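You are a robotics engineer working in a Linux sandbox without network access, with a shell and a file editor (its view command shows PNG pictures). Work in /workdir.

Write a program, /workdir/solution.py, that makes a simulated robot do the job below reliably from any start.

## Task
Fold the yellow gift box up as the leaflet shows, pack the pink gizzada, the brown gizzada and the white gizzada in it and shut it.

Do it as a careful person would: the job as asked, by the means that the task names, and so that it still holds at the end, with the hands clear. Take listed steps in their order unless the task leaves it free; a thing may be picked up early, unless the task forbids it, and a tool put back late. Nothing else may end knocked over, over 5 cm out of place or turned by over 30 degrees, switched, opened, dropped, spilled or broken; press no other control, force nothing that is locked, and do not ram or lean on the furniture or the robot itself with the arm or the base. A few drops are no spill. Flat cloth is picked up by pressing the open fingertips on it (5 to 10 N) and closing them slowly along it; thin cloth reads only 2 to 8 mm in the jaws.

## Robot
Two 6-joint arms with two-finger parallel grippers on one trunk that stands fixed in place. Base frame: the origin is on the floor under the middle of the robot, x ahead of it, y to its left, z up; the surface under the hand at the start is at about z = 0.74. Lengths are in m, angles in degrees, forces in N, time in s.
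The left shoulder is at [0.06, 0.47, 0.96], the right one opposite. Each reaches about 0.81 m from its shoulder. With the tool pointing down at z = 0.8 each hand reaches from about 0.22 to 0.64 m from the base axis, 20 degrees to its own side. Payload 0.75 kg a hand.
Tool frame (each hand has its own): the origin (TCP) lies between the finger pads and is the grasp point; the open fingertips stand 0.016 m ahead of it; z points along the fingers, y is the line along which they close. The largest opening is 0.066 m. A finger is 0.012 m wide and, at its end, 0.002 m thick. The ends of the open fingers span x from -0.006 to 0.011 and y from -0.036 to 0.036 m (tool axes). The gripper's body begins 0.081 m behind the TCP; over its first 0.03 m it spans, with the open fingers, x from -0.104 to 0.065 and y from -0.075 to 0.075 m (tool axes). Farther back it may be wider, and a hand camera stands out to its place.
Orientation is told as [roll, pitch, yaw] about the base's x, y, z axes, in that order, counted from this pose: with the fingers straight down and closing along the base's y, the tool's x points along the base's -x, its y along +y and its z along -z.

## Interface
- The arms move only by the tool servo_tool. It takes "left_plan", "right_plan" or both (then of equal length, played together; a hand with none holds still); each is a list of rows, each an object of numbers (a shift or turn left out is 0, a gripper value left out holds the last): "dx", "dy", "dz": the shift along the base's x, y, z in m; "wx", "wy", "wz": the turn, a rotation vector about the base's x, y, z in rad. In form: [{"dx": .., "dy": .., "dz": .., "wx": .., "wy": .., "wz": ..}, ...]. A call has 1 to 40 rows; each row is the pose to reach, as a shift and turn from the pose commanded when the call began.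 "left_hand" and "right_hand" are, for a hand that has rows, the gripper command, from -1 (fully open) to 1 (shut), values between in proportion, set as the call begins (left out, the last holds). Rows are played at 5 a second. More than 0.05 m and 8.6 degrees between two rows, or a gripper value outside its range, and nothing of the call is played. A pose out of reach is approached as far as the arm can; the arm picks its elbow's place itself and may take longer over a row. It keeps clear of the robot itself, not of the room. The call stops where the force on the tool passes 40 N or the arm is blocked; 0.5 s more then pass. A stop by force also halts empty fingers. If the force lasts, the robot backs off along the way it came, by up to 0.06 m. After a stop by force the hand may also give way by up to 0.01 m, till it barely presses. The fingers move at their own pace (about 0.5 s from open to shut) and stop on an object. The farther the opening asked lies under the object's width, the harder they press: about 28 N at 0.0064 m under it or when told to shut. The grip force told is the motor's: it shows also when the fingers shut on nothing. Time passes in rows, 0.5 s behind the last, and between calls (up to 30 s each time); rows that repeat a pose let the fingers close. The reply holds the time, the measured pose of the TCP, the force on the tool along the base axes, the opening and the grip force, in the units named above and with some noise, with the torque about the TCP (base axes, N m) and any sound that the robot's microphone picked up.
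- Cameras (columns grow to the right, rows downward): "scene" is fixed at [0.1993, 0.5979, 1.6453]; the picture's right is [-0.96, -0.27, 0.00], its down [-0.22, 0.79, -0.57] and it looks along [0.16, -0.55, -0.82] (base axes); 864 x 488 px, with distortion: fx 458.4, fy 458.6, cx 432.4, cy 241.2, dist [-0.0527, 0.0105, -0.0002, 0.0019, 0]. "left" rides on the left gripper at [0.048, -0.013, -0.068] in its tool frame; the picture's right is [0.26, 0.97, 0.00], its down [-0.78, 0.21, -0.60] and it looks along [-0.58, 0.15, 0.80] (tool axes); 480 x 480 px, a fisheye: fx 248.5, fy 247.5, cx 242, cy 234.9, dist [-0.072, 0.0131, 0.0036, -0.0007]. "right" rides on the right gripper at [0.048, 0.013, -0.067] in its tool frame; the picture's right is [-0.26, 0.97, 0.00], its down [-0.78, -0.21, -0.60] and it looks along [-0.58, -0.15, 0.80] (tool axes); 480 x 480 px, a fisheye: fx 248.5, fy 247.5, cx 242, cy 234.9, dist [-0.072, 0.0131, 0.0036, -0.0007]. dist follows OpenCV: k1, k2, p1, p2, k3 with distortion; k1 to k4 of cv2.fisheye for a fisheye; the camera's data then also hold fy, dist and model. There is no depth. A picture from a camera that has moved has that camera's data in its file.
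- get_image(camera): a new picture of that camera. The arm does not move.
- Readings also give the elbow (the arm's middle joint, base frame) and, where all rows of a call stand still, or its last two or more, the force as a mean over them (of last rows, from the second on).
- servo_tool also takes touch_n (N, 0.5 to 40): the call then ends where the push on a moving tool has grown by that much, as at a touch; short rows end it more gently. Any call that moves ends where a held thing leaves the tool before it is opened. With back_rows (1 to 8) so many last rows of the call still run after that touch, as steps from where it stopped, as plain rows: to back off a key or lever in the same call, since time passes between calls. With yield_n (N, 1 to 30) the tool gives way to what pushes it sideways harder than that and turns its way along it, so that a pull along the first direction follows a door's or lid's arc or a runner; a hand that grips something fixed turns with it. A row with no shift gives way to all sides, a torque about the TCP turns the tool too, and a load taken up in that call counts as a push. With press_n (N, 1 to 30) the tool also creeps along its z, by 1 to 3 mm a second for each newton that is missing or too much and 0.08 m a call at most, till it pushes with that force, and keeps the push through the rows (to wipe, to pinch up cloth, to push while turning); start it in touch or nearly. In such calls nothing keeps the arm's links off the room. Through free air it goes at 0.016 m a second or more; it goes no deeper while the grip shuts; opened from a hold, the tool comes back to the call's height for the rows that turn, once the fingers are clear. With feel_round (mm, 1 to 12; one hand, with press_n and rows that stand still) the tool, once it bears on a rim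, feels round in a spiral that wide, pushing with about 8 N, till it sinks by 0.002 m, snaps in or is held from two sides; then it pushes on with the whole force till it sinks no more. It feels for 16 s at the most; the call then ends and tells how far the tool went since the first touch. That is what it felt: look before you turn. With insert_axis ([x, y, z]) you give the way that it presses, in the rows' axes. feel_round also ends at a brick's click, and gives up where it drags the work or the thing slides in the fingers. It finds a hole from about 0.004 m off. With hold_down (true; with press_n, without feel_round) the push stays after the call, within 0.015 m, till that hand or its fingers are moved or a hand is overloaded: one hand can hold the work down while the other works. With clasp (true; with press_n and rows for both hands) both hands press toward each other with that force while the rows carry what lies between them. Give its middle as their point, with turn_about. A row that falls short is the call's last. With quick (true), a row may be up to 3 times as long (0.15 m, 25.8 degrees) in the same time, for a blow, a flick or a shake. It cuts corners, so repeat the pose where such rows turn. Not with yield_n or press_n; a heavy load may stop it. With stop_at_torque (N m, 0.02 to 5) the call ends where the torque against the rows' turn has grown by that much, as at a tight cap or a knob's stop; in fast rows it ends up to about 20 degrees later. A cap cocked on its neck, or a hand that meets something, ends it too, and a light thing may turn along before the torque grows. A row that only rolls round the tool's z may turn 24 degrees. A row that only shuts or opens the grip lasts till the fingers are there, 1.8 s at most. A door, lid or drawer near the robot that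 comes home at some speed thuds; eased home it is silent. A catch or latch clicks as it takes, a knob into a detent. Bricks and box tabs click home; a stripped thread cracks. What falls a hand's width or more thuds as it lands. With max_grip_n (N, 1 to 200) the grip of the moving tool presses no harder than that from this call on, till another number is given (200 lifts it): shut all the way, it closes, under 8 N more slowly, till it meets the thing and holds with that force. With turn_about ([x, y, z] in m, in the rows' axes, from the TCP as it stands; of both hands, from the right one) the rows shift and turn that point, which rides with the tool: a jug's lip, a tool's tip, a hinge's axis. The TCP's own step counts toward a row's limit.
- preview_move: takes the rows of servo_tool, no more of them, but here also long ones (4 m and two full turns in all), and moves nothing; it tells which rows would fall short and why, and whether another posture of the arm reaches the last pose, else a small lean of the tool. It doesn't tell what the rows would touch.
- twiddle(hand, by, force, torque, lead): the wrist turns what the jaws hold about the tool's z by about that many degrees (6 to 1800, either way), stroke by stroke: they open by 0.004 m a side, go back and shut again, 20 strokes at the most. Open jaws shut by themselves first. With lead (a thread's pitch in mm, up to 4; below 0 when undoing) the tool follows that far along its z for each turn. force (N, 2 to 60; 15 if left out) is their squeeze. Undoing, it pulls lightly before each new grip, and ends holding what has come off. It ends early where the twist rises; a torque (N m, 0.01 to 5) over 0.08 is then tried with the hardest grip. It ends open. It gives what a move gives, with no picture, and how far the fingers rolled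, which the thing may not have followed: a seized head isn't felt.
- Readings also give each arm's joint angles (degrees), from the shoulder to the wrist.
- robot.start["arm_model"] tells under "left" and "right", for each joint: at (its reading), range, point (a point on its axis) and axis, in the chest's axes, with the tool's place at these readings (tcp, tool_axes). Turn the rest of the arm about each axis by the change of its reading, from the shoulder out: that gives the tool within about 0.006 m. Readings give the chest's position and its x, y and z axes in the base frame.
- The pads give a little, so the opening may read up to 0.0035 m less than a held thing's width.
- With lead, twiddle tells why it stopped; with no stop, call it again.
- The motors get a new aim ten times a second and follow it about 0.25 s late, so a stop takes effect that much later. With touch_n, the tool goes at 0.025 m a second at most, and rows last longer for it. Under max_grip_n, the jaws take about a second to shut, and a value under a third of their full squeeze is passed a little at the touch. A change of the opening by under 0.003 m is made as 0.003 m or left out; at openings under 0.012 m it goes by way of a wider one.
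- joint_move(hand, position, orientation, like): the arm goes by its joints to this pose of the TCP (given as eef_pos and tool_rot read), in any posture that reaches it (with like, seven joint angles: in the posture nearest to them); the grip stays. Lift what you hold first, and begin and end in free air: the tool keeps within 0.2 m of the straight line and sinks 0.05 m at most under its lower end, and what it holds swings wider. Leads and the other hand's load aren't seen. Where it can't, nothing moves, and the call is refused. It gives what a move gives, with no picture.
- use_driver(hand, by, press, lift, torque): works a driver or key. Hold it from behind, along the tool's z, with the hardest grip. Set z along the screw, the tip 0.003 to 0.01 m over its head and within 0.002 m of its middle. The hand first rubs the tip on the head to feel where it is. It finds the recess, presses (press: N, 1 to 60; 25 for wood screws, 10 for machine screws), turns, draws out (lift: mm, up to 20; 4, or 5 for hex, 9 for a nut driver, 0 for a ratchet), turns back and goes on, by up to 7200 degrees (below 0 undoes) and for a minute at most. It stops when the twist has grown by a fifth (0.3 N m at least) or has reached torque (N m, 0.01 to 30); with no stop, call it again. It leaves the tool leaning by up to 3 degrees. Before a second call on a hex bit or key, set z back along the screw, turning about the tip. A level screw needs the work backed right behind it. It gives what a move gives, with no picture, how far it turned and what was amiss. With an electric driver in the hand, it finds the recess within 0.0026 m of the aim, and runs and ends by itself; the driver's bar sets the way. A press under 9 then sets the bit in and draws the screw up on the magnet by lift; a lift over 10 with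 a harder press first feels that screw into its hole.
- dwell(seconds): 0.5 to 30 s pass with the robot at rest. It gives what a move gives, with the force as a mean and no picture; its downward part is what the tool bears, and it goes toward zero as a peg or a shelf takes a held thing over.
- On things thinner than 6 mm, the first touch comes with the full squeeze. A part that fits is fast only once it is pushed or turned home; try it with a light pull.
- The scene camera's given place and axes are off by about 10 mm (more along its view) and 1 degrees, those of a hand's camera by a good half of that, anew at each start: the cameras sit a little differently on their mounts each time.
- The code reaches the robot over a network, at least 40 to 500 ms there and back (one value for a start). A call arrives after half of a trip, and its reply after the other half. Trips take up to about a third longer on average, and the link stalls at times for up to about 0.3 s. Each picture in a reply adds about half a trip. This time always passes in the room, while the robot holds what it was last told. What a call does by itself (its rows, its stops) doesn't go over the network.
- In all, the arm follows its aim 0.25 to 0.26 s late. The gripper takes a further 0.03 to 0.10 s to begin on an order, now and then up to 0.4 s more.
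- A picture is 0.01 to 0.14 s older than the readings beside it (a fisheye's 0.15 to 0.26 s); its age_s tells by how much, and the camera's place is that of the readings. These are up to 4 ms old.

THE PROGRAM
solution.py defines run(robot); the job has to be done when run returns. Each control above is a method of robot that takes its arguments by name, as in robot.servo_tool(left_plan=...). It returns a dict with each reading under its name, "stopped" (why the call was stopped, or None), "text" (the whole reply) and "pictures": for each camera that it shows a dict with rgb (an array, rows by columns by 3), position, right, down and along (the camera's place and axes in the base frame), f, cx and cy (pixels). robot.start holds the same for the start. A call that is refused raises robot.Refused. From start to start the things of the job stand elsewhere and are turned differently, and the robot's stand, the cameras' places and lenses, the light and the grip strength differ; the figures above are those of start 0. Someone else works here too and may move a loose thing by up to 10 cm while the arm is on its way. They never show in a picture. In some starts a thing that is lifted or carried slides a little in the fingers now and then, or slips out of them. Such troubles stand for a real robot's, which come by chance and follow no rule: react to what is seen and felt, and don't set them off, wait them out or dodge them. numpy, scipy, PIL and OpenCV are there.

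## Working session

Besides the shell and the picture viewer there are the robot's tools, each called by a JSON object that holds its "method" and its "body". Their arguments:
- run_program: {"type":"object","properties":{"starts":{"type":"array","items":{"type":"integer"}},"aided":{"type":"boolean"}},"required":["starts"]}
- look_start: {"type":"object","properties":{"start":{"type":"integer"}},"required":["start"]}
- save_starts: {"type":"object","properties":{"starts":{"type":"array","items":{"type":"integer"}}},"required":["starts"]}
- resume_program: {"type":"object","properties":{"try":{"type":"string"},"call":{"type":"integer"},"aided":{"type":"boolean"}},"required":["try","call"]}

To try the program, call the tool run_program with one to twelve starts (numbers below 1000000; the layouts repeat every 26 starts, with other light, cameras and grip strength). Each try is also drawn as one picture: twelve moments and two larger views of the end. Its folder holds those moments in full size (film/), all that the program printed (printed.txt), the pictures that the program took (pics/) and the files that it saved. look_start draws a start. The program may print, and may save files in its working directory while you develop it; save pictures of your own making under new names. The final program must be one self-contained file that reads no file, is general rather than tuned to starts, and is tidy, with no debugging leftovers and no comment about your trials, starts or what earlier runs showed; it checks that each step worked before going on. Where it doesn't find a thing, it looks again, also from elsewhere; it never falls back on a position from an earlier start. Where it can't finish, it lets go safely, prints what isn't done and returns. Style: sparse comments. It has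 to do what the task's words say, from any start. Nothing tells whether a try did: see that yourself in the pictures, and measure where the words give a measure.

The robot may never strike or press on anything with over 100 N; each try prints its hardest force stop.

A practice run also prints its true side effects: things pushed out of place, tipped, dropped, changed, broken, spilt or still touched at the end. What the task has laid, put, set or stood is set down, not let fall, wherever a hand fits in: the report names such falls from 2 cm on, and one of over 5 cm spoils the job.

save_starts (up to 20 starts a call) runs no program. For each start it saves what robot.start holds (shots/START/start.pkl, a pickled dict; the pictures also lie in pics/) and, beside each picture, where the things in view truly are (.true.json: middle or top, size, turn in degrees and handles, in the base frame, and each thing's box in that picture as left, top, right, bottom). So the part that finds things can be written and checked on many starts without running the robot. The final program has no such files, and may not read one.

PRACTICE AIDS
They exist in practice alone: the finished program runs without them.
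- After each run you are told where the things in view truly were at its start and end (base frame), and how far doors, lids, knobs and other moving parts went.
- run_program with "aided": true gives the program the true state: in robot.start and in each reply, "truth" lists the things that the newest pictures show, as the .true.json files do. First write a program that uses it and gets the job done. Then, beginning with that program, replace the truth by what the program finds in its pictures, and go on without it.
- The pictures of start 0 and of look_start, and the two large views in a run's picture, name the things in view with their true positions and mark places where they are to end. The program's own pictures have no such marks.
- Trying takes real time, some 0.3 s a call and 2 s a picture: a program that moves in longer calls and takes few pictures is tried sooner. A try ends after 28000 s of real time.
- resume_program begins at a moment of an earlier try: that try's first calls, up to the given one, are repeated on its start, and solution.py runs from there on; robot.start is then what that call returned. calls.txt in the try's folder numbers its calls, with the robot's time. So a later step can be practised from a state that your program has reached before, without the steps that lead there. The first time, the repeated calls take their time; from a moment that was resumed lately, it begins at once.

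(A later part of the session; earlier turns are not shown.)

```bash
cd /workdir; cat > tab.py <<'E'
import json,glob,pickle,sys
import numpy as np
P={}
for i in sorted(int(p.split('/')[1]) for p in glob.glob('shots/*')):
    T={}
    for c in ('scene','left','right'):
        for t in json.load(open(f'shots/{i}/pics/000_{c}.true.json'))['things']: T[t['name']]=t
    d=pickle.load(open(f'shots/{i}/start.pkl','rb'))
    b=T.get('yellow gift box')
    if i>12: print(i,b['centre'],b['yaw'],[ (n[:2],T[n+' gizzada']['centre'][:2]) for n in ('pink','brown','white') if n+' gizzada' in T], np.round(d['pictures']['scene']['position'],2), d['pictures']['scene']['f'])
    a=np.radians(b['yaw']);R=np.array([[np.cos(a),-np.sin(a),0],[np.sin(a),np.cos(a),0],[0,0,1]])
    for n,t in T.items():
        if 'pivot' in t:
            f=lambda p:R.T@(np.array(p)-b['centre'])*1000
            P.setdefault(n,[]).append(np.r_[f(t['centre'])[:2],f(t['pivot'])[:2],(R.T@t['axis'])[:2],f(t['handles'][0])[:2] if 'handles' in t else [0,0]])
        if 'inside' in n: P.setdefault(n,[]).append(R.T@(np.array(t['top'])-b['centre'])*1000)
np.set_printoptions(precision=1,suppress=True,linewidth=200)
for n in sorted(P): print(n[16:].ljust(20),len(P[n]),np.mean(P[n],0),np.std(P[n],0).max().round(1))
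E
python3 tab.py
```

```text
13 [0.352, 0.008, 0.741] -115.0 [('pi', [0.406, 0.35]), ('br', [0.225, 0.3]), ('wh', [0.375, -0.305])] [-0.    0.36  1.61] 525.5
14 [0.345, -0.048, 0.741] -79.0 [('pi', [0.252, 0.244]), ('br', [0.356, 0.319]), ('wh', [0.271, -0.307])] [ 0.21 -0.51  1.62] 508.3
15 [0.352, -0.083, 0.741] -94.0 [('pi', [0.655, 0.154]), ('br', [0.461, 0.248]), ('wh', [0.579, -0.298])] [0.18 0.65 1.31] 571.0
16 [0.365, 0.013, 0.741] 136.0 [('pi', [0.465, 0.203]), ('br', [0.505, 0.32]), ('wh', [0.356, -0.292])] [-0.3   0.77  2.15] 628.0
17 [0.44, -0.002, 0.741] 152.0 [('pi', [0.33, 0.27]), ('br', [0.517, 0.205]), ('wh', [0.56, -0.279])] [0.18 0.64 1.43] 519.2
18 [0.435, -0.011, 0.741] 138.0 [('pi', [0.303, 0.284]), ('br', [0.395, 0.292]), ('wh', [0.316, -0.309])] [ 0.32 -0.58  1.59] 534.7
19 [0.379, 0.105, 0.741] -81.0 [('pi', [0.401, 0.431]), ('br', [0.241, 0.31]), ('wh', [0.468, -0.283])] [ 0.28 -0.52  1.56] 464.0
20 [0.43, 0.016, 0.741] 82.0 [('pi', [0.317, 0.225]), ('br', [0.581, 0.227]), ('wh', [0.373, -0.283])] [0.08 0.41 1.56] 568.1
21 [0.378, -0.095, 0.741] -87.0 [('pi', [0.375, 0.251]), ('br', [0.685, 0.206]), ('wh', [0.511, -0.288])] [-0.21  1.18  1.78] 628.0
22 [0.337, -0.035, 0.741] -88.0 [('pi', [0.285, 0.345]), ('br', [0.434, 0.212]), ('wh', [0.42, -0.29])] [0.2  0.66 1.52] 539.6
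23 [0.499, 0.001, 0.741] 100.0 [('pi', [0.361, 0.208]), ('br', [0.569, 0.221]), ('wh', [0.436, -0.29])] [0.2  1.39 1.7 ] 628.0
24 [0.376, -0.108, 0.741] -33.0 [('pi', [0.345, 0.239]), ('br', [0.264, 0.272]), ('wh', [0.346, -0.43])] [0.06 0.56 1.93] 628.0
25 [0.343, -0.057, 0.741] -102.0 [('pi', [0.439, 0.229]), ('br', [0.518, 0.304]), ('wh', [0.382, -0.343])] [-0.16 -0.39  1.45] 622.6
back wall            20 [-0.  75.8  0.1 51.6  1.  -0.   0.   0. ] 0.6
front wall           19 [  0.  -75.3  -0.1 -51.6  -1.    0.    0.    0. ] 0.4
inside               26 [0. 4. 2.] 0.5
left back ear        19 [-126.8   74.3 -104.8   76.4    0.     1.  -144.3   70.5] 0.8
left front ear       15 [-127.1  -74.  -104.9  -76.     0.     1.  -144.5  -70.1] 0.7
left inner wall      19 [-186.2    0.2 -163.1    0.1    0.     1.  -202.1    0.1] 1.0
left lid wing        16 [-113.6  150.9  -96.6  148.1    0.     1.  -127.5  162.4] 0.9
left outer wall      21 [-132.6    0.2 -108.2    0.2    0.     1.     0.     0. ] 0.8
left wall top        22 [-159.8    0.3 -156.2    0.3    0.     1.     0.     0. ] 0.9
lid                  14 [  0.6 149.6   0.4  99.6   1.   -0.    0.    0. ] 0.9
right back ear       18 [127.2  74.  105.1  76.1  -0.   -1.  144.5  70. ] 0.7
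right front ear      21 [126.9 -74.3 104.9 -76.4  -0.   -1.  144.4 -70.4] 0.8
right inner wall     18 [186.5  -0.3 163.2  -0.4  -0.   -1.  202.2  -0.5] 1.2
right lid wing       11 [114.5 150.4  97.4 147.7  -0.   -1.  128.4 161.7] 0.8
right outer wall     21 [132.5  -0.2 108.3  -0.2  -0.   -1.    0.    0. ] 0.8
right wall top       20 [159.9  -0.2 156.4  -0.4  -0.   -1.    0.    0. ] 1.0
tuck flap            12 [  0.8 219.9   0.4 199.1   1.   -0.    0.8 232.3] 1.2
```

```bash
cd /workdir; python3 -c "import mujoco; print(mujoco.__version__)"; python3 -c "import numba" 2>&1 | tail -1; which gcc g++ cc; cat > cam.py <<'E'
import numpy as np, cv2, json
def load(p):
    c=json.load(open(p+'.json'))
    c={k:(np.array(v) if isinstance(v,list) else v) for k,v in c.items()}
    c['rgb']=cv2.imread(p+'.png')[:,:,::-1].copy()
    return c
def project(c,P):
    P=np.asarray(P,float)
    d=P-c['position']
    x,y,z=d@c['right'],d@c['down'],d@c['along']
    k=c['dist']
    if c['model']=='fisheye':
        r=np.hypot(x,y)+1e-12; t=np.arctan2(r,z); t2=t*t
        s=t*(1+t2*(k[0]+t2*(k[1]+t2*(k[2]+t2*k[3]))))/r
        u,v=x*s,y*s
    else:
        x,y=x/z,y/z; r2=x*x+y*y; s=1+r2*(k[0]+r2*(k[1]+r2*k[4]))
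        u=x*s+2*k[2]*x*y+k[3]*(r2+2*x*x); v=y*s+k[2]*(r2+2*y*y)+2*k[3]*x*y
    return np.stack([u*c['f']+c['cx'],v*c['fy']+c['cy']],-1)
def truth(i):
    T={}
    for c in ('scene','left','right'):
        for t in json.load(open(f'shots/{i}/pics/000_{c}.true.json'))['things']: T[t['name']]=t
    return T
E
python3 -c "
from cam import *
outs=[]
for i in (10,9):
    c=load(f'shots/{i}/pics/000_scene');b=truth(i)['yellow gift box']
    a=np.radians(b['yaw'])
    X,Y=np.meshgrid(np.arange(-240,240,.5),np.arange(270,-130,-.5))
    P=np.stack([b['centre'][0]+(X*np.cos(a)-Y*np.sin(a))/1000,b['centre'][1]+(X*np.sin(a)+Y*np.cos(a))/1000,0*X+.743],-1)
    uv=project(c,P).astype(np.float32)
    outs.append(cv2.remap(c['rgb'],uv[...,0],uv[...,1],cv2.INTER_CUBIC))
cv2.imwrite('m.png',np.hstack(outs)[:,:,::-1])
"
```

```text
3.10.0
ModuleNotFoundError: No module named 'numba'which: no gcc in (/usr/local/sbin:/usr/local/bin:/usr/sbin:/usr/bin:/sbin:/bin)
which: no g++ in (/usr/local/sbin:/usr/local/bin:/usr/sbin:/usr/bin:/sbin:/bin)
which: no cc in (/usr/local/sbin:/usr/local/bin:/usr/sbin:/usr/bin:/sbin:/bin)
```

View /workdir/m.png

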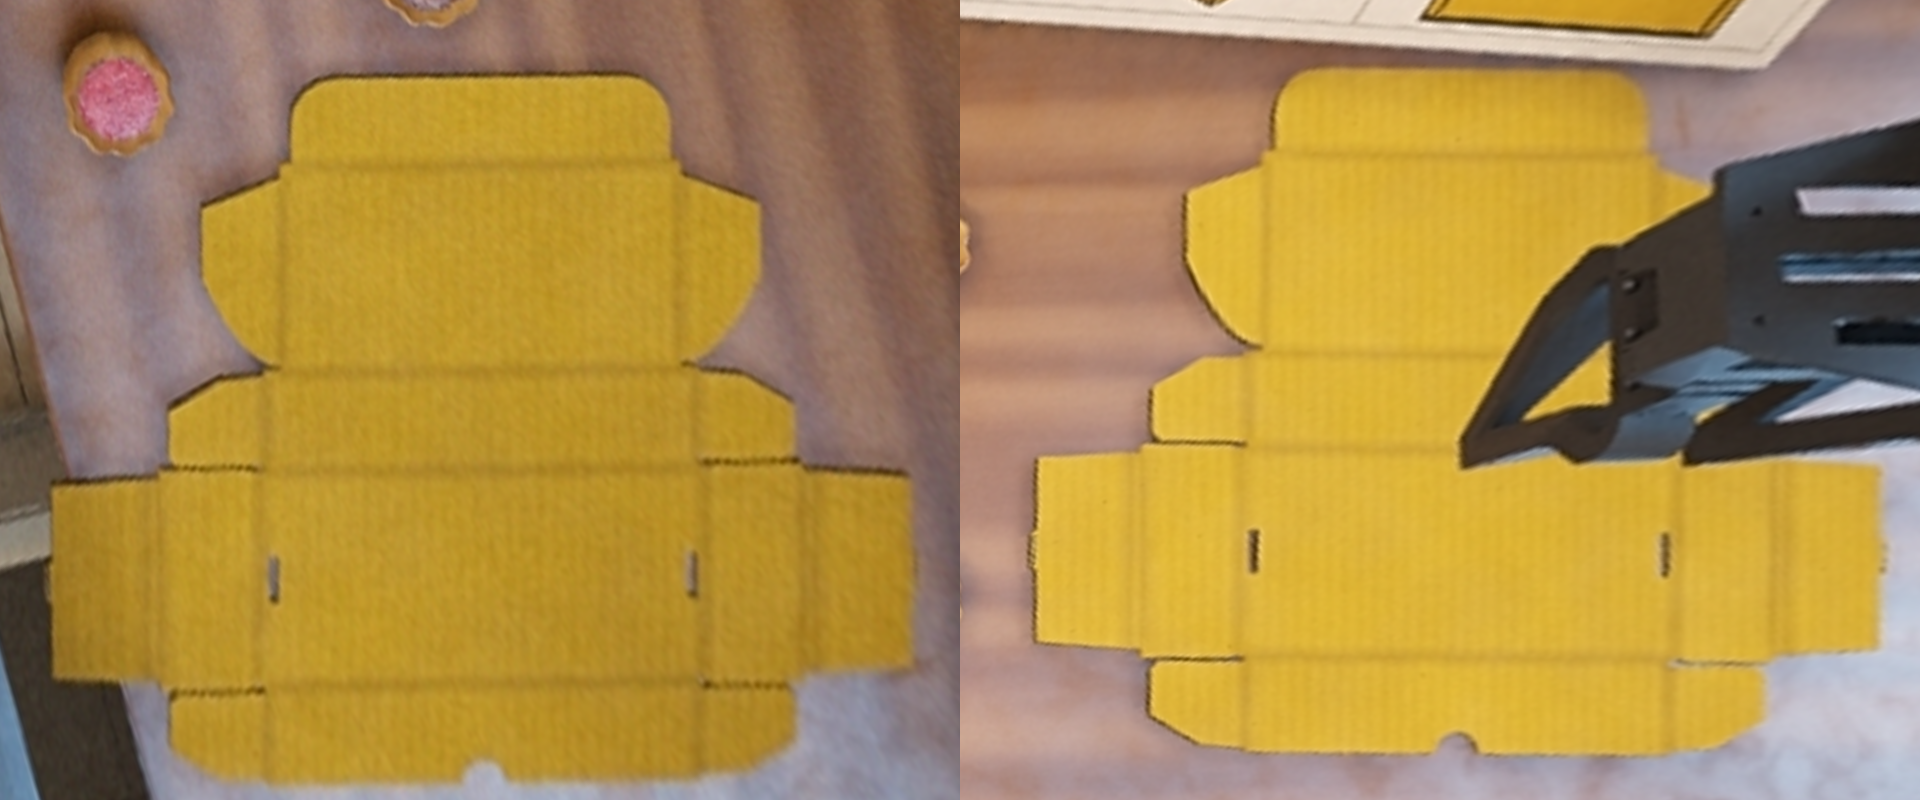

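```bash
cd /workdir; cat > solution.py <<'E'
import numpy as np, os, time
from scipy.spatial.transform import Rotation as Rot
R0=np.diag([-1.,1,-1])
def rot(rpy): return Rot.from_euler('xyz',rpy,degrees=True).as_matrix()@R0
def frame(z,y):
    z=np.array(z,float);z/=np.linalg.norm(z);y=np.array(y,float);y-=z*(y@z);y/=np.linalg.norm(y)
    return np.column_stack([np.cross(y,z),y,z])
def run(robot):
    print(os.getcwd(),os.listdir('.'),os.path.exists('/workdir/cam.py'))
    print([m for m in dir(robot) if not m.startswith('_')])
    s=robot.start
    cmd={h:(np.array(s[h+'_eef_pos']),rot(s[h+'_tool_rot'])) for h in ('left','right')}
    def go(goals,n=12,**kw):
        for h,(p,R) in goals.items():
            p0,Ra=cmd[h];w=Rot.from_matrix(R@Ra.T).as_rotvec();d=np.array(p)-p0
            kw[h+'_plan']=[dict(zip(('dx','dy','dz','wx','wy','wz'),map(float,np.r_[d,w]*min(1,k/n)))) for k in range(1,n+3)]
            cmd[h]=(np.array(p),R)
        t=time.time()
        r=robot.servo_tool(**kw)
        print(goals.keys(),[cmd[h][0] for h in goals],time.time()-t,list(r.keys()),list(r['pictures']));print(r['text'],flush=True)
        return r
    go({'right':([.38,-.06,.93],R0),'left':([.36,.14,.96],frame([0,-1,-.1],[-1,0,0]))},n=18)
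    print(robot.get_image(camera='left')['text'])
    go({'right':([.38,-.06,.93],R0)},n=2,right_hand=1)
    robot.get_image(camera='left');robot.get_image(camera='right')
    go({'right':([.38,-.06,.93],rot([0,0,90]))},n=12)
    robot.get_image(camera='left')
    go({'right':([.38,-.06,.93],rot([0,0,90]))},n=2,right_hand=-1)
    robot.get_image(camera='left');robot.get_image(camera='scene')
    print(robot.preview_move(right_plan=[dict(dx=.2,dz=-.15)])['text'])
E
```

```text
(no output)
```

{"method": "run_program", "body": {"starts": [9], "aided": true}}

```text
start 9: the program ran to its end; ended at 13 s after 11 calls; force stops 0; side effects: none; picture: runs/003_start9/film.png
truly, at the start (base frame, m): yellow gift box middle [0.39, 0.009, 0.741], turned -93.0 degrees; pink gizzada middle [0.375, 0.29, 0.749], turned -70.0 degrees; yellow gift box inside top [0.394, 0.009, 0.743], turned -93.0 degrees; brown gizzada middle [0.549, 0.278, 0.749], turned -145.0 degrees; white gizzada middle [0.43, -0.284, 0.749], turned -139.0 degrees; yellow gift box right front ear middle [0.309, -0.114, 0.741], turned to -0.0 degrees (shut 90.0, open 0.0); yellow gift box right outer wall middle [0.383, -0.123, 0.741], turned to -0.0 degrees (shut 90.0, open 0.0); yellow gift box right wall top middle [0.382, -0.151, 0.741], turned to 0.0 degrees (shut 90.0, open 0.0); yellow gift box right inner wall middle [0.38, -0.177, 0.741], turned to 0.0 degrees (shut 90.0, open 0.0); yellow gift box right back ear middle [0.457, -0.122, 0.741], turned to 0.0 degrees (shut 90.0, open 0.0); yellow gift box front wall middle [0.315, 0.013, 0.741], turned to 0.0 degrees (shut 90.0, open 0.0); yellow gift box left inner wall middle [0.4, 0.195, 0.741], turned to 0.0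 degrees (shut 90.0, open 0.0); yellow gift box left wall top middle [0.399, 0.169, 0.741], turned to 0.0 degrees (shut 90.0, open 0.0); yellow gift box left front ear middle [0.323, 0.14, 0.741], turned to -0.0 degrees (shut 90.0, open 0.0); yellow gift box left outer wall middle [0.397, 0.141, 0.741], turned to -0.0 degrees (shut 90.0, open 0.0); yellow gift box back wall middle [0.466, 0.005, 0.741], turned to -0.0 degrees (shut 90.0, open 0.0)
truly, at the end (base frame, m): yellow gift box middle [0.39, 0.009, 0.741], turned -93.0 degrees; pink gizzada middle [0.375, 0.29, 0.749], turned -70.0 degrees; yellow gift box inside top [0.394, 0.009, 0.743], turned -93.0 degrees; brown gizzada middle [0.549, 0.278, 0.749], turned -145.0 degrees; white gizzada middle [0.43, -0.284, 0.749], turned -139.0 degrees; yellow gift box right outer wall middle [0.383, -0.123, 0.741], turned to -0.0 degrees (shut 90.0, open 0.0); yellow gift box right wall top middle [0.382, -0.151, 0.741], turned to 0.0 degrees (shut 90.0, open 0.0); yellow gift box right front ear middle [0.309, -0.114, 0.741], turned to -0.0 degrees (shut 90.0, open 0.0); yellow gift box right back ear middle [0.457, -0.122, 0.741], turned to 0.0 degrees (shut 90.0, open 0.0); yellow gift box front wall middle [0.315, 0.013, 0.741], turned to 0.0 degrees (shut 90.0, open 0.0); yellow gift box back wall middle [0.466, 0.005, 0.741], turned to -0.0 degrees (shut 90.0, open 0.0); yellow gift box right inner wall middle [0.38, -0.177, 0.741], turned to 0.0 degrees (shut 90.0, open 0.0); yellow gift box left front ear middle [0.323, 0.14, 0.741], turned to -0.0 degrees (shut 90.0, open 0.0); yellow gift box left outer wall middle [0.397, 0.141, 0.741], turned to -0.0 degrees (shut 90.0, open 0.0); yellow gift box left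 wall top middle [0.399, 0.169, 0.741], turned to 0.0 degrees (shut 90.0, open 0.0); yellow gift box left inner wall middle [0.4, 0.195, 0.741], turned to 0.0 degrees (shut 90.0, open 0.0)
truly, parts that move: yellow gift box right front ear turns from 90 (shut) to 0 (open) degrees: -0 at the start, -0 to -0 on the way, -0 at the end; yellow gift box right outer wall turns from 90 (shut) to 0 (open) degrees: -0 at the start, -0 to -0 on the way, -0 at the end; yellow gift box right wall top turns from 90 (shut) to 0 (open) degrees: 0 at the start, 0 to 0 on the way, 0 at the end; yellow gift box right inner wall turns from 90 (shut) to 0 (open) degrees: 0 at the start, 0 to 0 on the way, 0 at the end; yellow gift box right back ear turns from 90 (shut) to 0 (open) degrees: 0 at the start, 0 to 0 on the way, 0 at the end; yellow gift box front wall turns from 90 (shut) to 0 (open) degrees: 0 at the start, 0 to 0 on the way, 0 at the end; yellow gift box left inner wall turns from 90 (shut) to 0 (open) degrees: 0 at the start, 0 to 0 on the way, 0 at the end; yellow gift box left wall top turns from 90 (shut) to 0 (open) degrees: 0 at the start, 0 to 0 on the way, 0 at the end
_width', 'right_finger_force', 'right_joint angles', 'right_elbow', "right joints allow a turn about the tool's z of", 'chest position', 'chest axes', 'truth', 'pictures'] []
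t: 10.2
left_eef_pos: [0.3603, 0.1417, 0.9627]
left_tool_rot: [3.0, 82.6, 93.8]
left_force: [1.6, -0.6, 2.1]
left_mean force: [1.31, 0.11, 2.78]
left_ft_torque: [0.15, 0.01, 0.08]
left_width: 0.066
left_finger_force: 0.1
left_joint angles: [23.6, 17.3, 0.0, 126.1, 105.6, 69.8, 35.8]
left_elbow: [0.194, 0.412, 1.229]
right_eef_pos: [0.3777, -0.0613, 0.9287]
right_tool_rot: [2.1, 0.3, 89.7]
right_force: [-8.8, -11.6, -2.1]
right_mean force: [-9.52, -11.17, -2.07]
right_ft_torque: [0.03, -0.12, -0.09]
right_width: 0.0
right_finger_force: 25.7
right_joint angles: [51.6, 36.3, 0.0, 61.0, 1.5, 84.3, -38.3]
right_elbow: [0.2001, -0.2931, 1.1661]
right joints allow a turn about the tool's z of: [210.0, -130.0]
chest position: [0.0001, -0.0001, 0.9602]
chest axes: [[1.0, 0.0, 0.0], [0.0, 1.0, 0.0], [0.0, 0.0, 1.0]]
dict_keys(['right']) [array([ 0.38, -0.06,  0.93])] 1.2621049880981445 ['stopped', 'text', 't', 'left_eef_pos', 'left_tool_rot', 'left_force', 'left_mean force', 'left_ft_torque', 'left_width', 'left_finger_force', 'left_joint angles', 'left_elbow', 'right_eef_pos', 'right_tool_rot', 'right_force', 'right_mean force', 'right_ft_torque', 'right_width', 'right_finger_force', 'right_joint angles', 'right_elbow', "right joints allow a turn about the tool's z of", 'chest position', 'chest axes', 'truth', 'pictures'] []
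t: 12.1
left_eef_pos: [0.36, 0.1417, 0.9624]
left_tool_rot: [3.3, 82.6, 94.1]
left_force: [0.7, 0.2, 2.5]
left_mean force: [1.08, 0.11, 2.69]
left_ft_torque: [0.12, 0.05, 0.05]
left_width: 0.066
left_finger_force: 0.0
left_joint angles: [23.6, 17.3, 0.0, 126.1, 105.6, 69.8, 35.7]
left_elbow: [0.1938, 0.4108, 1.2289]
right_eef_pos: [0.3784, -0.0611, 0.9284]
right_tool_rot: [2.0, 0.3, 90.1]
right_force: [-4.1, -2.7, -0.4]
right_mean force: [-3.97, -4.42, -0.63]
right_ft_torque: [0.05, -0.08, -0.06]
right_width: 0.066
right_finger_force: 0.1
right_joint angles: [51.6, 36.4, 0.0, 60.9, 1.4, 84.2, -38.7]
right_elbow: [0.2001, -0.2931, 1.1661]
right joints allow a turn about the tool's z of: [210.0, -130.0]
chest position: [0.0001, -0.0001, 0.9602]
chest axes: [[1.0, 0.0, 0.0], [0.0, 1.0, 0.0], [0.0, 0.0, 1.0]]
right hand would fall short: row 1 (row 1: joint 2 at its end (1 is at the shoulder); short by 0.109 m and 0.0 degrees; no clear posture reaches the last pose from here)
```

```bash
cd /workdir; ls runs/003_start9 runs/003_start9/*/; head -c 3800 runs/003_start9/printed.txt; cat runs/003_start9/calls.txt | cut -c1-150; python3 -c "
import cv2,numpy as np,glob
f=sorted(glob.glob('runs/003_start9/pics/*.png'));print(f)
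ims=[cv2.imread(x) for x in f if 'scene' not in x and '000' not in x.split('/')[-1]]
ims=[cv2.resize(i,(640,640),interpolation=cv2.INTER_CUBIC) for i in ims]
while len(ims)<6: ims.append(0*ims[0])
cv2.imwrite('m.png',np.vstack([np.hstack(ims[:3]),np.hstack(ims[3:6])]))
"
```

```text
runs/003_start9:
calls.txt
film
film.png
pics
printed.txt
solution.py

runs/003_start9/film/:
00_0s.png
01_0s.png
02_7s.png
03_7s.png
04_7s.png
05_12s.png
06_12s.png
07_12s.png
08_12s.png
09_12s.png
10_13s.png
11_13s.png

runs/003_start9/pics/:
000_left.json
000_left.png
000_right.json
000_right.png
000_scene.json
000_scene.png
002_left.json
002_left.png
005_left.json
005_left.png
006_right.json
006_right.png
008_left.json
008_left.png
011_left.json
011_left.png
012_scene.json
012_scene.png
/workdir/runs/003_start9 ['.link', 'solution.py', 'printed.txt', 'pics'] True
['Refused', 'start']
dict_keys(['right', 'left']) [array([ 0.38, -0.06,  0.93]), array([0.36, 0.14, 0.96])] 3.3429720401763916 ['stopped', 'text', 't', 'left_eef_pos', 'left_tool_rot', 'left_force', 'left_mean force', 'left_ft_torque', 'left_width', 'left_finger_force', 'left_joint angles', 'left_elbow', 'right_eef_pos', 'right_tool_rot', 'right_force', 'right_mean force', 'right_ft_torque', 'right_width', 'right_finger_force', 'right_joint angles', 'right_elbow', "left joints allow a turn about the tool's z of", "right joints allow a turn about the tool's z of", 'chest position', 'chest axes', 'truth', 'pictures'] []
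t: 4.6
left_eef_pos: [0.361, 0.1418, 0.9634]
left_tool_rot: [1.8, 82.7, 92.6]
left_force: [1.6, -0.5, 4.0]
left_mean force: [1.84, -0.62, 3.37]
left_ft_torque: [0.12, 0.01, 0.03]
left_width: 0.066
left_finger_force: 0.0
left_joint angles: [23.6, 17.2, 0.0, 126.0, 105.6, 69.7, 35.8]
left_elbow: [0.194, 0.412, 1.229]
right_eef_pos: [0.3763, -0.0613, 0.9291]
right_tool_rot: [-0.4, 0.2, 0.2]
right_force: [-9.3, -10.4, -2.6]
right_mean force: [-8.47, -10.8, -2.09]
right_ft_torque: [-0.01, -0.03, 0.08]
right_width: 0.066
right_finger_force: 0.0
right_joint angles: [52.3, 35.1, 0.0, 63.0, 0.0, 82.4, 52.0]
right_elbow: [0.195, -0.295, 1.1709]
left joints allow a turn about the tool's z of: [210.0, -140.0]
right joints allow a turn about the tool's z of: [120.0, -220.0]
chest position: [0.0001, -0.0001, 0.9602]
chest axes: [[1.0, 0.0, 0.0], [0.0, 1.0, 0.0], [0.0, 0.0, 1.0]]
taken
dict_keys(['right']) [array([ 0.38, -0.06,  0.93])] 1.2803535461425781 ['stopped', 'text', 't', 'left_eef_pos', 'left_tool_rot', 'left_force', 'left_mean force', 'left_ft_torque', 'left_width', 'left_finger_force', 'left_joint angles', 'left_elbow', 'right_eef_pos', 'right_tool_rot', 'right_force', 'right_mean force', 'right_ft_torque', 'right_width', 'right_finger_force', 'right_joint angles', 'right_elbow', "right joints allow a turn about the tool's z of", 'chest position', 'chest axes', 'truth', 'pictures'] []
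t: 6.5
left_eef_pos: [0.3607, 0.1418, 0.9631]
left_tool_rot: [2.2, 82.7, 93.0]
left_force: [2.4, -1.3, 2.7]
left_mean force: [1.9, -0.03, 3.31]
left_ft_torque: [0.16, 0.07, 0.05]
left_width: 0.066
left_finger_force: 0.1
left_joint angles: [23.6, 17.2, 0.0, 126.0, 105.6, 69.7, 35.8]
left_elbow: [0.194, 0.412, 1.229]
right_eef_pos: [0.3781, -0.0589, 0.9288]
right_tool_rot: [0.3, -0.3, 0.2]
right_force: [2.5, 4.6, 1.2]
right_mean force: [0.17, 0.98, 1.01]
right_ft_torque: [-0.05, 0.07, -0.09]
right_width: 0.0
right_finger_force: 26.3
right_joint angles: [52.3, 35.2, 0.0, 62.9, 0.0, 81.5, 52.0]
right_elbow: [0.195, -0.295, 1.1709]
right joints allow a turn about the tool's z of: [120.0, -220.0]
chest position: [0.0001, -0.0001, 0.9602]
chest axes: [[1.0, 0.0, 0.0], [0.0, 1.0, 0.0], [0.0, 0.0, 1.0]]
dict_keys(['right']) [array([ 0.38, -0.06,  0.93])] 2.207087516784668 ['stopped', 'text', 't', 'left_eef_pos', 'left_tool_rot', 'left_force', 'left_mean force', 'left_ft_torque', 'left_width', 'left_finger_force', 'left_joint angles', 'left_elbow', 'right_eef_pos', 'right_tool_rot', 'right_force', 'right_mean force', 'right_ft_torque', 'right_width', 'right_finger_force', 'right_joint angles', 'right_elbow', "right joints allow a turn about the tool's z of", 'chest position', 'chest axes', 'truth', 'pictures'] []
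t: 10.2
left_eef_pos: [0.3603, 0.1417, 0.9627]
left_tool_rot: [3.0, 82.6, 93.8]
left_force: [1.6, -0.6, 2.1]
left_mean force: [1.31, 0.11, 2.78]
left_ft_torque: [0.15, 0.01, 0.08]
left_width: 0.066
left_finger_force: 0.1
left_joint angles: [23.6, 17.3, 0.0, 126.1, 105.6, 69.8, 35.8]
left_elbow: [0.194, 0.412, 1.229]
right_eef_pos: [0.3777, -0.0613, 0.9287]
right_to1 4.6 s servo_tool
2 4.7 s get_image
3 6.5 s servo_tool
4 6.6 s get_image
5 6.8 s get_image
6 10.2 s servo_tool
7 10.3 s get_image
8 12.1 s servo_tool
9 12.2 s get_image
10 12.3 s get_image
11 12.5 s preview_move
['runs/003_start9/pics/000_left.png', 'runs/003_start9/pics/000_right.png', 'runs/003_start9/pics/000_scene.png', 'runs/003_start9/pics/002_left.png', 'runs/003_start9/pics/005_left.png', 'runs/003_start9/pics/006_right.png', 'runs/003_start9/pics/008_left.png', 'runs/003_start9/pics/011_left.png', 'runs/003_start9/pics/012_scene.png']
```

View /workdir/m.png

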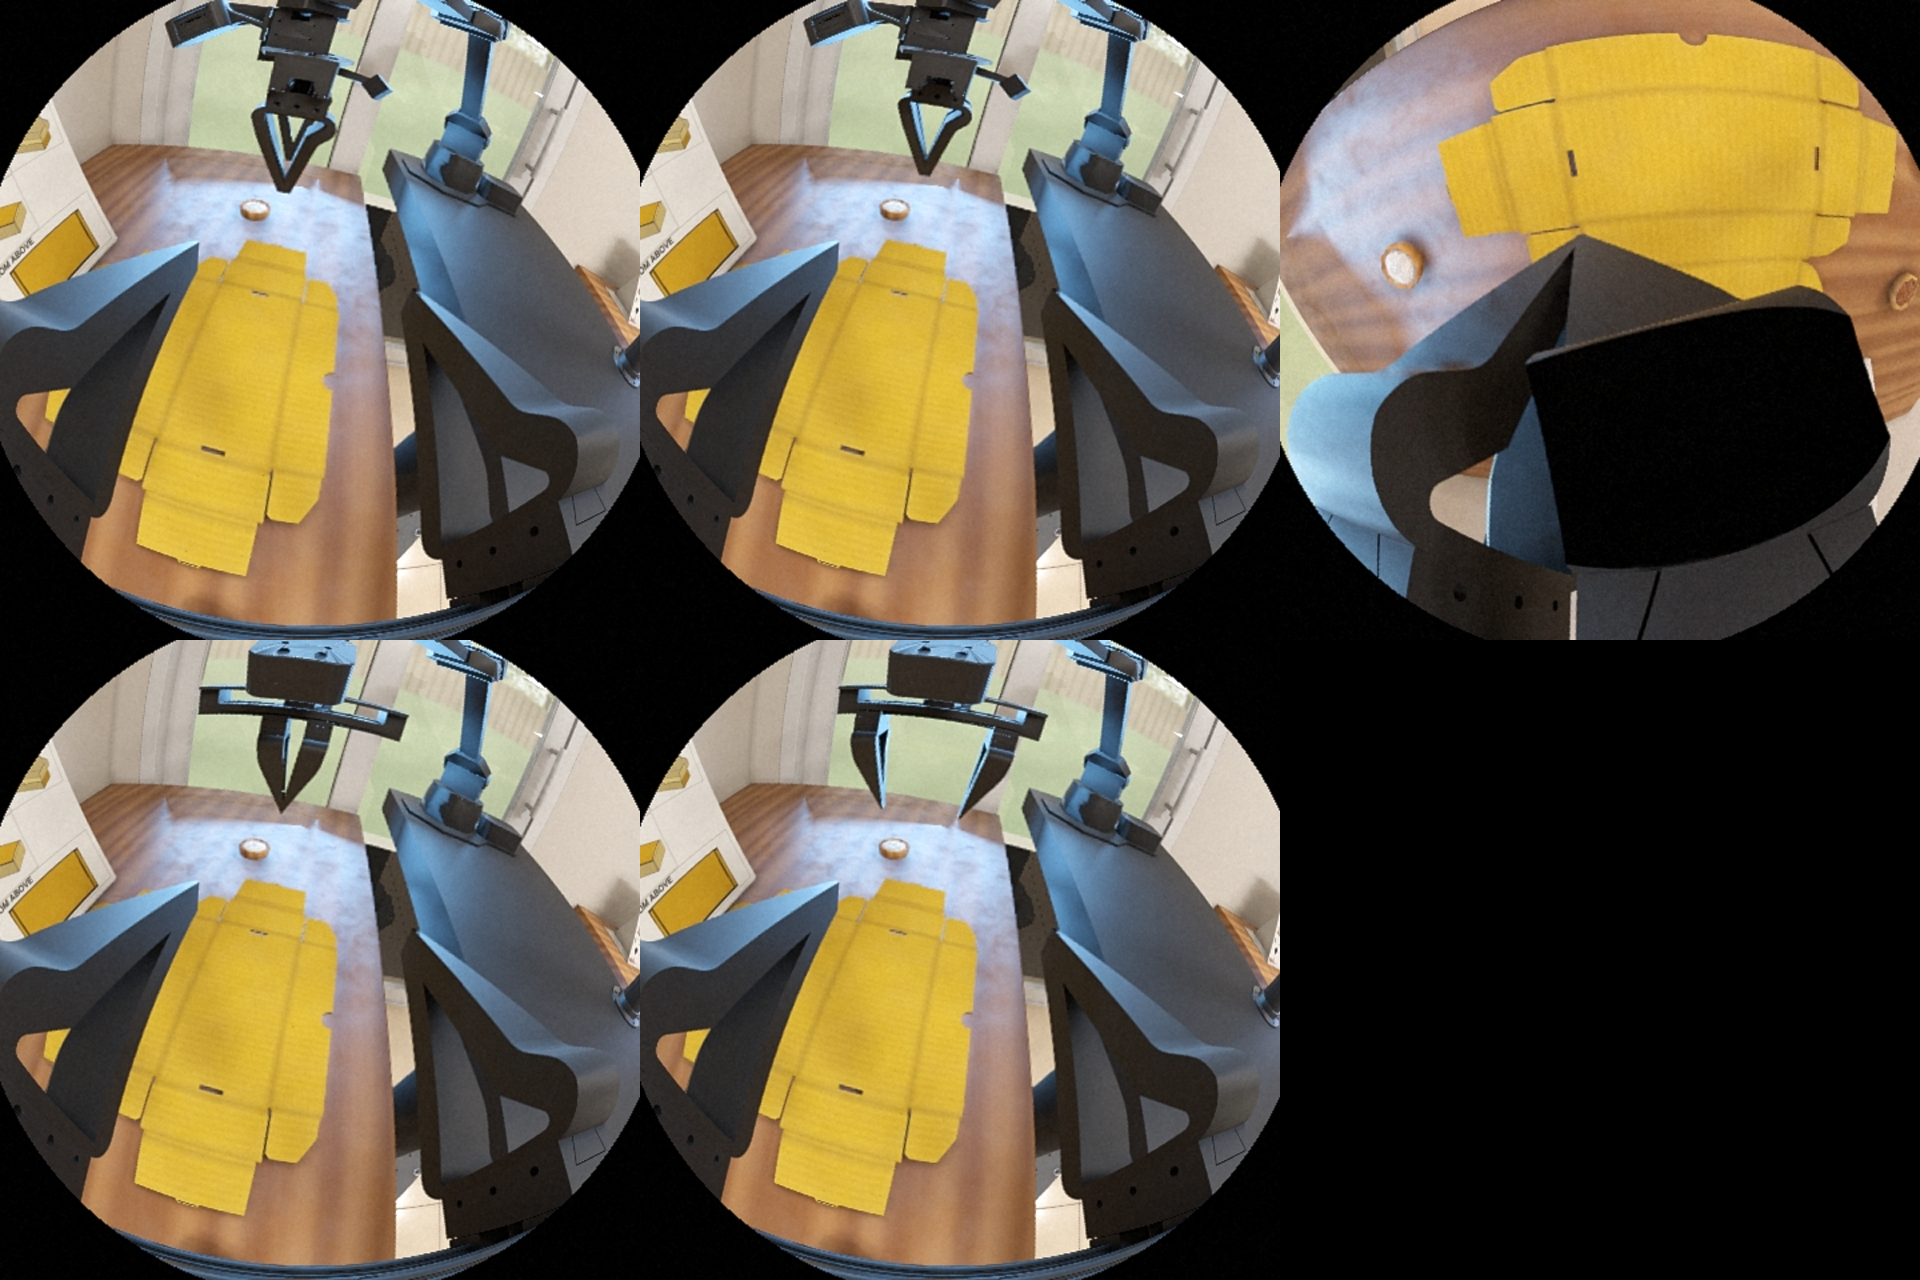

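```bash
cd /workdir; cat > lib.py <<'E'
import numpy as np, time, pickle
from scipy.spatial.transform import Rotation as Rot
np.set_printoptions(precision=1,suppress=True,linewidth=200)
R0=np.diag([-1.,1,-1])
TIP=np.array([.0025,0,.016])
def rot(rpy): return Rot.from_euler('xyz',rpy,degrees=True).as_matrix()@R0
def unit(v): v=np.array(v,float); return v/np.linalg.norm(v)
def frame(z,y):
    z=unit(z);y=np.array(y,float);y=unit(y-z*(y@z))
    return np.column_stack([np.cross(y,z),y,z])
def rz(d): return Rot.from_euler('z',d,degrees=True).as_matrix()
def rv(v): return Rot.from_rotvec(v).as_matrix()
def logr(R): return Rot.from_matrix(R).as_rotvec()
def lean(az,tilt,spin):
    """fingers point toward azimuth az, tilt from straight down; spin = yaw before tilting"""
    a=np.radians(az)
    return rv(np.radians(tilt)*np.array([np.sin(a),-np.cos(a),0]))@rz(spin)@R0
H=('left','right')
SHORT={'front wall':'F','back wall':'B','lid':'L','tuck flap':'T'}
for s in H:
    for a,b in (('front ear','fe'),('back ear','be'),('outer wall','o'),('wall top','t'),('inner wall','i'),('lid wing','w')): SHORT[s+' '+a]=s[0]+b
class Rig:
    def __init__(s,robot,cmd=None):
        s.robot=robot;s.r=robot.start;s.log=[];s.n=0
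        s.cmd=cmd or {h:s.read(h) for h in H}
    def read(s,h):
        R=rot(s.r[h+'_tool_rot']);return np.array(s.r[h+'_eef_pos'])+R@TIP,R
    def go(s,v=.1,w=35,hold=1,**kw):
        paths={h:kw.pop(h) for h in H if h in kw}
        paths={h:[s.cmd[h]]+[(np.array(p,float),R) for p,R in (x if isinstance(x,list) else [x])] for h,x in paths.items()}
        m=max(len(x) for x in paths.values())
        for x in paths.values(): x+= [x[-1]]*(m-len(x))
        rows={h:[] for h in paths}
        for k in range(1,m):
            n=max(max(np.linalg.norm(x[k][0]-x[k-1][0])/v*5,np.degrees(np.linalg.norm(logr(x[k][1]@x[k-1][1].T)))/w*5) for x in paths.values())
            n=max(1,int(np.ceil(n)))
            for h,x in paths.items():
                ww=logr(x[k][1]@x[k-1][1].T)
                rows[h]+=[(x[k-1][0]+(x[k][0]-x[k-1][0])*j/n,rv(ww*j/n)@x[k-1][1]) for j in range(1,n+1)]
        for h in rows: rows[h]+=[rows[h][-1]]*hold
        N=len(next(iter(rows.values())))
        for a in range(0,N,40):
            k2=dict(kw)
            for h in rows:
                p0,Ra=s.cmd[h]
                k2[h+'_plan']=[dict(zip(('dx','dy','dz','wx','wy','wz'),map(float,np.r_[p-R@TIP-p0+Ra@TIP,logr(R@Ra.T)]))) for p,R in rows[h][a:a+40]]
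                s.cmd[h]=rows[h][a:a+40][-1]
            s.r=s.robot.servo_tool(**k2);s.n+=1
            extra=[l for l in s.r['text'].split('\n') if not l.startswith(('t:','left_','right_','chest','left joints','right joints'))]
            if extra or s.r['stopped']: print('  !!',s.r['stopped'],extra)
            if s.r['stopped']:
                for h in rows: s.cmd[h]=s.read(h)
                break
        return s.r
    def show(s,tag=''):
        o=f'{s.n} {tag} t={s.r["t"]}'
        for h in H:
            p,R=s.read(h)
            o+=f' | {h[0]} p{p*1000} e{(p-s.cmd[h][0])*1000} F{np.array(s.r.get(h+"_mean force",s.r[h+"_force"]))} w{s.r[h+"_width"]*1000:.1f}'
        print(o,flush=True)
    def pic(s,c):
        r=s.robot.get_image(camera=c);s.n+=1
        s.log.append(dict(cam=c,r=s.r,pic=r['pictures'][c],truth=r.get('truth'),n=s.n,cmd=dict(s.cmd)))
        s.truth=r.get('truth');return r['pictures'][c]
    def angles(s,t=None):
        t=t or s.r['truth'];t=t['things'] if isinstance(t,dict) else t
        o=''
        for x in t:
            if x['name']=='yellow gift box': o=f"box {x['centre']} {x['yaw']} tilt {x['tilt']} "+o
            if 'now' in x and abs(x['now'])>.5: o+=f" {SHORT[x['name'][16:]]}={x['now']:.0f}"
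        print('     ',o,flush=True)
    def save(s): pickle.dump(s.log,open('log.pkl','wb'))
def boxframe(t):
    t=t['things'] if isinstance(t,dict) else t
    b=[x for x in t if x['name']=='yellow gift box'][0]
    c=np.array(b['centre']);c[2]=.74;R=rz(b['yaw'])
    return (lambda x,y,z:c+R@np.array([x,y,z])/1000),b['yaw']
E
cat > solution.py <<'E'
import sys; sys.path.insert(0,'/workdir')
from lib import *
def run(robot):
    g=Rig(robot)
    B,yaw=boxframe(robot.start['truth'])
    RL=lean(-60,25,0); RR=lean(yaw+90,25,yaw+180)
    g.go(left=(B(-70,15,60),RL),right=(B(50,-120,60),RR),left_hand=1,right_hand=1);g.show('above')
    for z in (20,10,5,0,-4,-8):
        g.go(left=(B(-70,15,z),RL),right=(B(50,-120,max(z,-4)),RR),v=.05,hold=2);g.show(z)
    g.pic('scene');g.pic('right');g.pic('left')
    for y in (-110,-104,-100,-96):
        g.go(right=(B(50,y,-2),RR),v=.03,hold=2);g.show(y);g.angles()
    def arc(r,a): return (B(50,-51.6-r*np.cos(np.radians(a)),r*np.sin(np.radians(a))),RR)
    for a in (5,10,20,30):
        g.go(right=arc(43,a),v=.03);g.show(a);g.angles()
    g.pic('scene');g.angles(g.truth)
    for a0,a1 in ((30,60),(50,90),(70,120),(90,150)):
        g.go(right=[arc(38,a) for a in range(a0,a1+1,10)],v=.05);g.show(a1);g.angles()
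        g.pic('scene');g.angles(g.truth)
        g.go(right=[arc(38,a) for a in range(a1,9,-10)],v=.05);g.show('back');g.angles()
        g.pic('scene');g.angles(g.truth)
    robot.dwell(seconds=20);g.pic('scene');g.angles(g.truth)
    g.save()
    print('\n'*3+' '*3000)
E
```

```text
(no output)
```

{"method": "run_program", "body": {"starts": [9], "aided": true}}

```text
start 9: the program ran to its end; ended at 62 s after 37 calls; force stops 0; side effects: none; picture: runs/004_start9/film.png
truly, at the start (base frame, m): yellow gift box middle [0.39, 0.009, 0.741], turned -93.0 degrees; pink gizzada middle [0.375, 0.29, 0.749], turned -70.0 degrees; yellow gift box inside top [0.394, 0.009, 0.743], turned -93.0 degrees; brown gizzada middle [0.549, 0.278, 0.749], turned -145.0 degrees; white gizzada middle [0.43, -0.284, 0.749], turned -139.0 degrees; yellow gift box right front ear middle [0.309, -0.114, 0.741], turned to -0.0 degrees (shut 90.0, open 0.0); yellow gift box right outer wall middle [0.383, -0.123, 0.741], turned to -0.0 degrees (shut 90.0, open 0.0); yellow gift box right wall top middle [0.382, -0.151, 0.741], turned to 0.0 degrees (shut 90.0, open 0.0); yellow gift box right inner wall middle [0.38, -0.177, 0.741], turned to 0.0 degrees (shut 90.0, open 0.0); yellow gift box right back ear middle [0.457, -0.122, 0.741], turned to 0.0 degrees (shut 90.0, open 0.0); yellow gift box front wall middle [0.315, 0.013, 0.741], turned to 0.0 degrees (shut 90.0, open 0.0); yellow gift box left inner wall middle [0.4, 0.195, 0.741], turned to 0.0 degrees (shut 90.0, open 0.0); yellow gift box left wall top middle [0.399, 0.169, 0.741], turned to 0.0 degrees (shut 90.0, open 0.0); yellow gift box left front ear middle [0.323, 0.14, 0.741],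 turned to -0.0 degrees (shut 90.0, open 0.0); yellow gift box left outer wall middle [0.397, 0.141, 0.741], turned to -0.0 degrees (shut 90.0, open 0.0); yellow gift box back wall middle [0.466, 0.005, 0.741], turned to -0.0 degrees (shut 90.0, open 0.0)
truly, at the end (base frame, m): yellow gift box middle [0.39, 0.009, 0.741], turned -93.0 degrees; pink gizzada middle [0.375, 0.29, 0.749], turned -70.0 degrees; yellow gift box inside top [0.394, 0.009, 0.743], turned -93.0 degrees; brown gizzada middle [0.549, 0.278, 0.749], turned -145.0 degrees; white gizzada middle [0.43, -0.284, 0.749], turned -139.0 degrees; yellow gift box left outer wall middle [0.397, 0.141, 0.741], turned to -0.0 degrees (shut 90.0, open 0.0); yellow gift box front wall middle [0.315, 0.013, 0.741], turned to 0.0 degrees (shut 90.0, open 0.0); yellow gift box left back ear middle [0.471, 0.132, 0.741], turned to 0.0 degrees (shut 90.0, open 0.0); yellow gift box left wall top middle [0.399, 0.169, 0.741], turned to 0.0 degrees (shut 90.0, open 0.0); yellow gift box right front ear middle [0.309, -0.114, 0.741], turned to -0.0 degrees (shut 90.0, open 0.0); yellow gift box left front ear middle [0.323, 0.14, 0.741], turned to -0.0 degrees (shut 90.0, open 0.0); yellow gift box back wall middle [0.466, 0.005, 0.741], turned to -0.0 degrees (shut 90.0, open 0.0); yellow gift box left inner wall middle [0.4, 0.195, 0.741], turned to 0.0 degrees (shut 90.0, open 0.0); yellow gift box right outer wall middle [0.383, -0.123, 0.741], turned to -0.0 degrees (shut 90.0, open 0.0); yellow gift box left lid wing middle [0.547, 0.115, 0.741], turned to 0.0 degrees (shut 90.0, open 0.0); yellow gift box right wall top middle [0.382, -0.151, 0.741], turned to 0.0 degrees (shut 90.0, open 0.0)
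truly, parts that move: yellow gift box right front ear turns from 90 (shut) to 0 (open) degrees: -0 at the start, -0 to -0 on the way, -0 at the end; yellow gift box right outer wall turns from 90 (shut) to 0 (open) degrees: -0 at the start, -0 to -0 on the way, -0 at the end; yellow gift box right wall top turns from 90 (shut) to 0 (open) degrees: 0 at the start, 0 to 0 on the way, 0 at the end; yellow gift box right inner wall turns from 90 (shut) to 0 (open) degrees: 0 at the start, 0 to 0 on the way, 0 at the end; yellow gift box right back ear turns from 90 (shut) to 0 (open) degrees: 0 at the start, 0 to 0 on the way, 0 at the end; yellow gift box front wall turns from 90 (shut) to 0 (open) degrees: 0 at the start, 0 to 0 on the way, 0 at the end; yellow gift box left inner wall turns from 90 (shut) to 0 (open) degrees: 0 at the start, 0 to 0 on the way, 0 at the end; yellow gift box left wall top turns from 90 (shut) to 0 (open) degrees: 0 at the start, 0 to 0 on the way, 0 at the end
```

```bash
cd /workdir; cat > mont.py <<'E'
import cv2,numpy as np,glob,sys
# mont.py run pattern[,pattern] [cols] [width] [crop x0,y0,x1,y1]
d=glob.glob(f'runs/{sys.argv[1]}*')[0]
f=[]
for p in sys.argv[2].split(','): f+=sorted(glob.glob(f'{d}/pics/*{p}*.png')) if not p.startswith('f') else sorted(glob.glob(f'{d}/film/{p[1:]}*.png'))
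cols=int(sys.argv[3]) if len(sys.argv)>3 else 3
W=int(sys.argv[4]) if len(sys.argv)>4 else 500
ims=[]
for x in f:
    i=cv2.imread(x)
    if len(sys.argv)>5 and i.shape[1]>480:
        a=list(map(int,sys.argv[5].split(',')));i=i[a[1]:a[3],a[0]:a[2]]
    i=cv2.resize(i,(W,int(W*i.shape[0]/i.shape[1])),interpolation=cv2.INTER_CUBIC if W>i.shape[1] else cv2.INTER_AREA)
    cv2.putText(i,x.split('/')[-1][:-4],(5,18),0,.55,(0,255,0),2);ims.append(i)
rows=[]
for k in range(0,len(ims),cols):
    r=ims[k:k+cols];h=max(i.shape[0] for i in r);o=np.zeros((h,W*cols,3),np.uint8)
    for j,i in enumerate(r): o[:i.shape[0],j*W:(j+1)*W]=i
    rows.append(o)
cv2.imwrite('m.png',np.vstack(rows))
E
head -22 runs/004*/printed.txt; ls runs/004*/pics/*.png | xargs -n1 basename | tr '\n' ' '; python3 mont.py 004 008,009,01 3 520 250,50,700,400
```

```text
1 above t=3.6 | l p[404.6  84.2 795.4] e[-4.   6.1 -4.6] F[-5.4  6.   2.9] w0.0 | r p[268.8 -35.  805.1] e[ 1.3 -0.3  5.1] F[0.9 1.8 3.3] w0.0
  !! None ["right hand out of reach, approached as far as the arm can: row 4 (row 4: the arm would meet the robot's body; short by 0.008 m and 0.0 degrees)"]
2 20 t=5.0 | l p[406.2  82.8 767.4] e[-2.5  4.7  7.4] F[-3.6  3.4  3.7] w0.0 | r p[269.  -36.6 782.3] e[ 1.5 -2.  22.3] F[1.5 2.7 3.5] w0.0
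  !! None ["right hand out of reach, approached as far as the arm can: row 1 (row 1: the arm would meet the robot's body; short by 0.005 m and 0.0 degrees)"]
3 10 t=5.8 | l p[406.7  81.7 763.5] e[-1.9  3.5 13.5] F[-0.5  0.9  4. ] w0.0 | r p[269.  -36.6 782.2] e[ 1.5 -2.  32.2] F[1.2 2.7 4.4] w0.0
  !! None ["right hand out of reach, approached as far as the arm can: row 1 (row 1: the arm would meet the robot's body; short by 0.006 m and 0.0 degrees)"]
4 5 t=6.6 | l p[406.7  81.7 759.1] e[-1.9  3.6 14.1] F[0.2 0.6 3.3] w0.0 | r p[269.  -36.6 782.1] e[ 1.5 -2.  37.1] F[1.3 1.7 3.5] w0.0
  !! None ["right hand out of reach, approached as far as the arm can: row 1 (row 1: the arm would meet the robot's body; short by 0.005 m and 0.0 degrees)"]
5 0 t=7.4 | l p[406.6  82.  754.2] e[-2.   3.9 14.2] F[-0.9  0.5  2.3] w0.0 | r p[268.9 -36.7 782. ] e[ 1.4 -2.1 42. ] F[0.9 2.  4.1] w0.0
  !! None ["right hand out of reach, approached as far as the arm can: row 1 (row 1: the arm would meet the robot's body; short by 0.003 m and 0.0 degrees)"]
6 -4 t=8.2 | l p[406.2  82.6 749.6] e[-2.5  4.5 13.6] F[-2.6  1.3  2.8] w0.0 | r p[268.9 -36.7 782. ] e[ 1.4 -2.1 46. ] F[1.7 1.8 5.1] w0.0
7 -8 t=9.4 | l p[406.8  81.8 746.8] e[-1.8  3.7 14.8] F[-1.3  1.5  3.4] w0.0 | r p[268.9 -36.7 781.9] e[ 1.4 -2.1 45.9] F[1.2 1.6 4.6] w0.0
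11 -110 t=11.2 | l p[406.7  81.8 746.6] e[-1.9  3.7 14.6] F[-1.3  1.1  3.1] w0.0 | r p[276.8 -40.7 780.5] e[-0.7 -5.5 42.5] F[-3.5 -7.3  3.1] w0.0
      box [0.39, 0.009, 0.741] -93.0 tilt 0 
12 -104 t=12.6 | l p[406.6  81.8 746.4] e[-2.   3.7 14.4] F[-1.4  1.3  2.9] w0.0 | r p[280.3 -41.1 780.4] e[-3.2 -5.6 42.4] F[-3.2 -9.2  1.8] w0.0
      box [0.39, 0.009, 0.741] -93.0 tilt 0 
13 -100 t=13.8 | l p[406.6  81.8 746.3] e[-2.   3.7 14.3] F[-1.3  1.2  3.3] w0.0 | r p[284.5 -41.8 779.4] e[-3.  -6.1 41.4] F[-3.6 -8.5  2.8] w0.0
      box [0.39, 0.009, 0.741] -93.0 tilt 0 
14 -96 t=15.0 | l p[406.2  81.6 746. ] e[-2.4  3.5 14. ] F[-1.2  1.2  2.9] w0.0 | r p[288.7 -42.1 779.3] e[-2.8 -6.2 41.3] F[-3.6 -8.9  2.1] w0.0
      box [0.39, 0.009, 0.741] -93.0 tilt 0 
15 5 t=15.9 | l p[406.2  81.7 745.9] e[-2.4  3.6 13.9] F[-1.7  2.3  2.5] w0.0 | r p[289.6 -42.4 780.5] e[-3.5 -6.4 36.7] F[-2.7 -5.8 -0.6] w0.0
      box [0.39, 0.009, 0.741] -93.0 tilt 0 
000_left.png 000_right.png 000_scene.png 009_scene.png 010_right.png 011_left.png 021_scene.png 023_scene.png 025_scene.png 027_scene.png 029_scene.png 031_scene.png 033_scene.png 035_scene.png 037_scene.png 040_scene.png 
```

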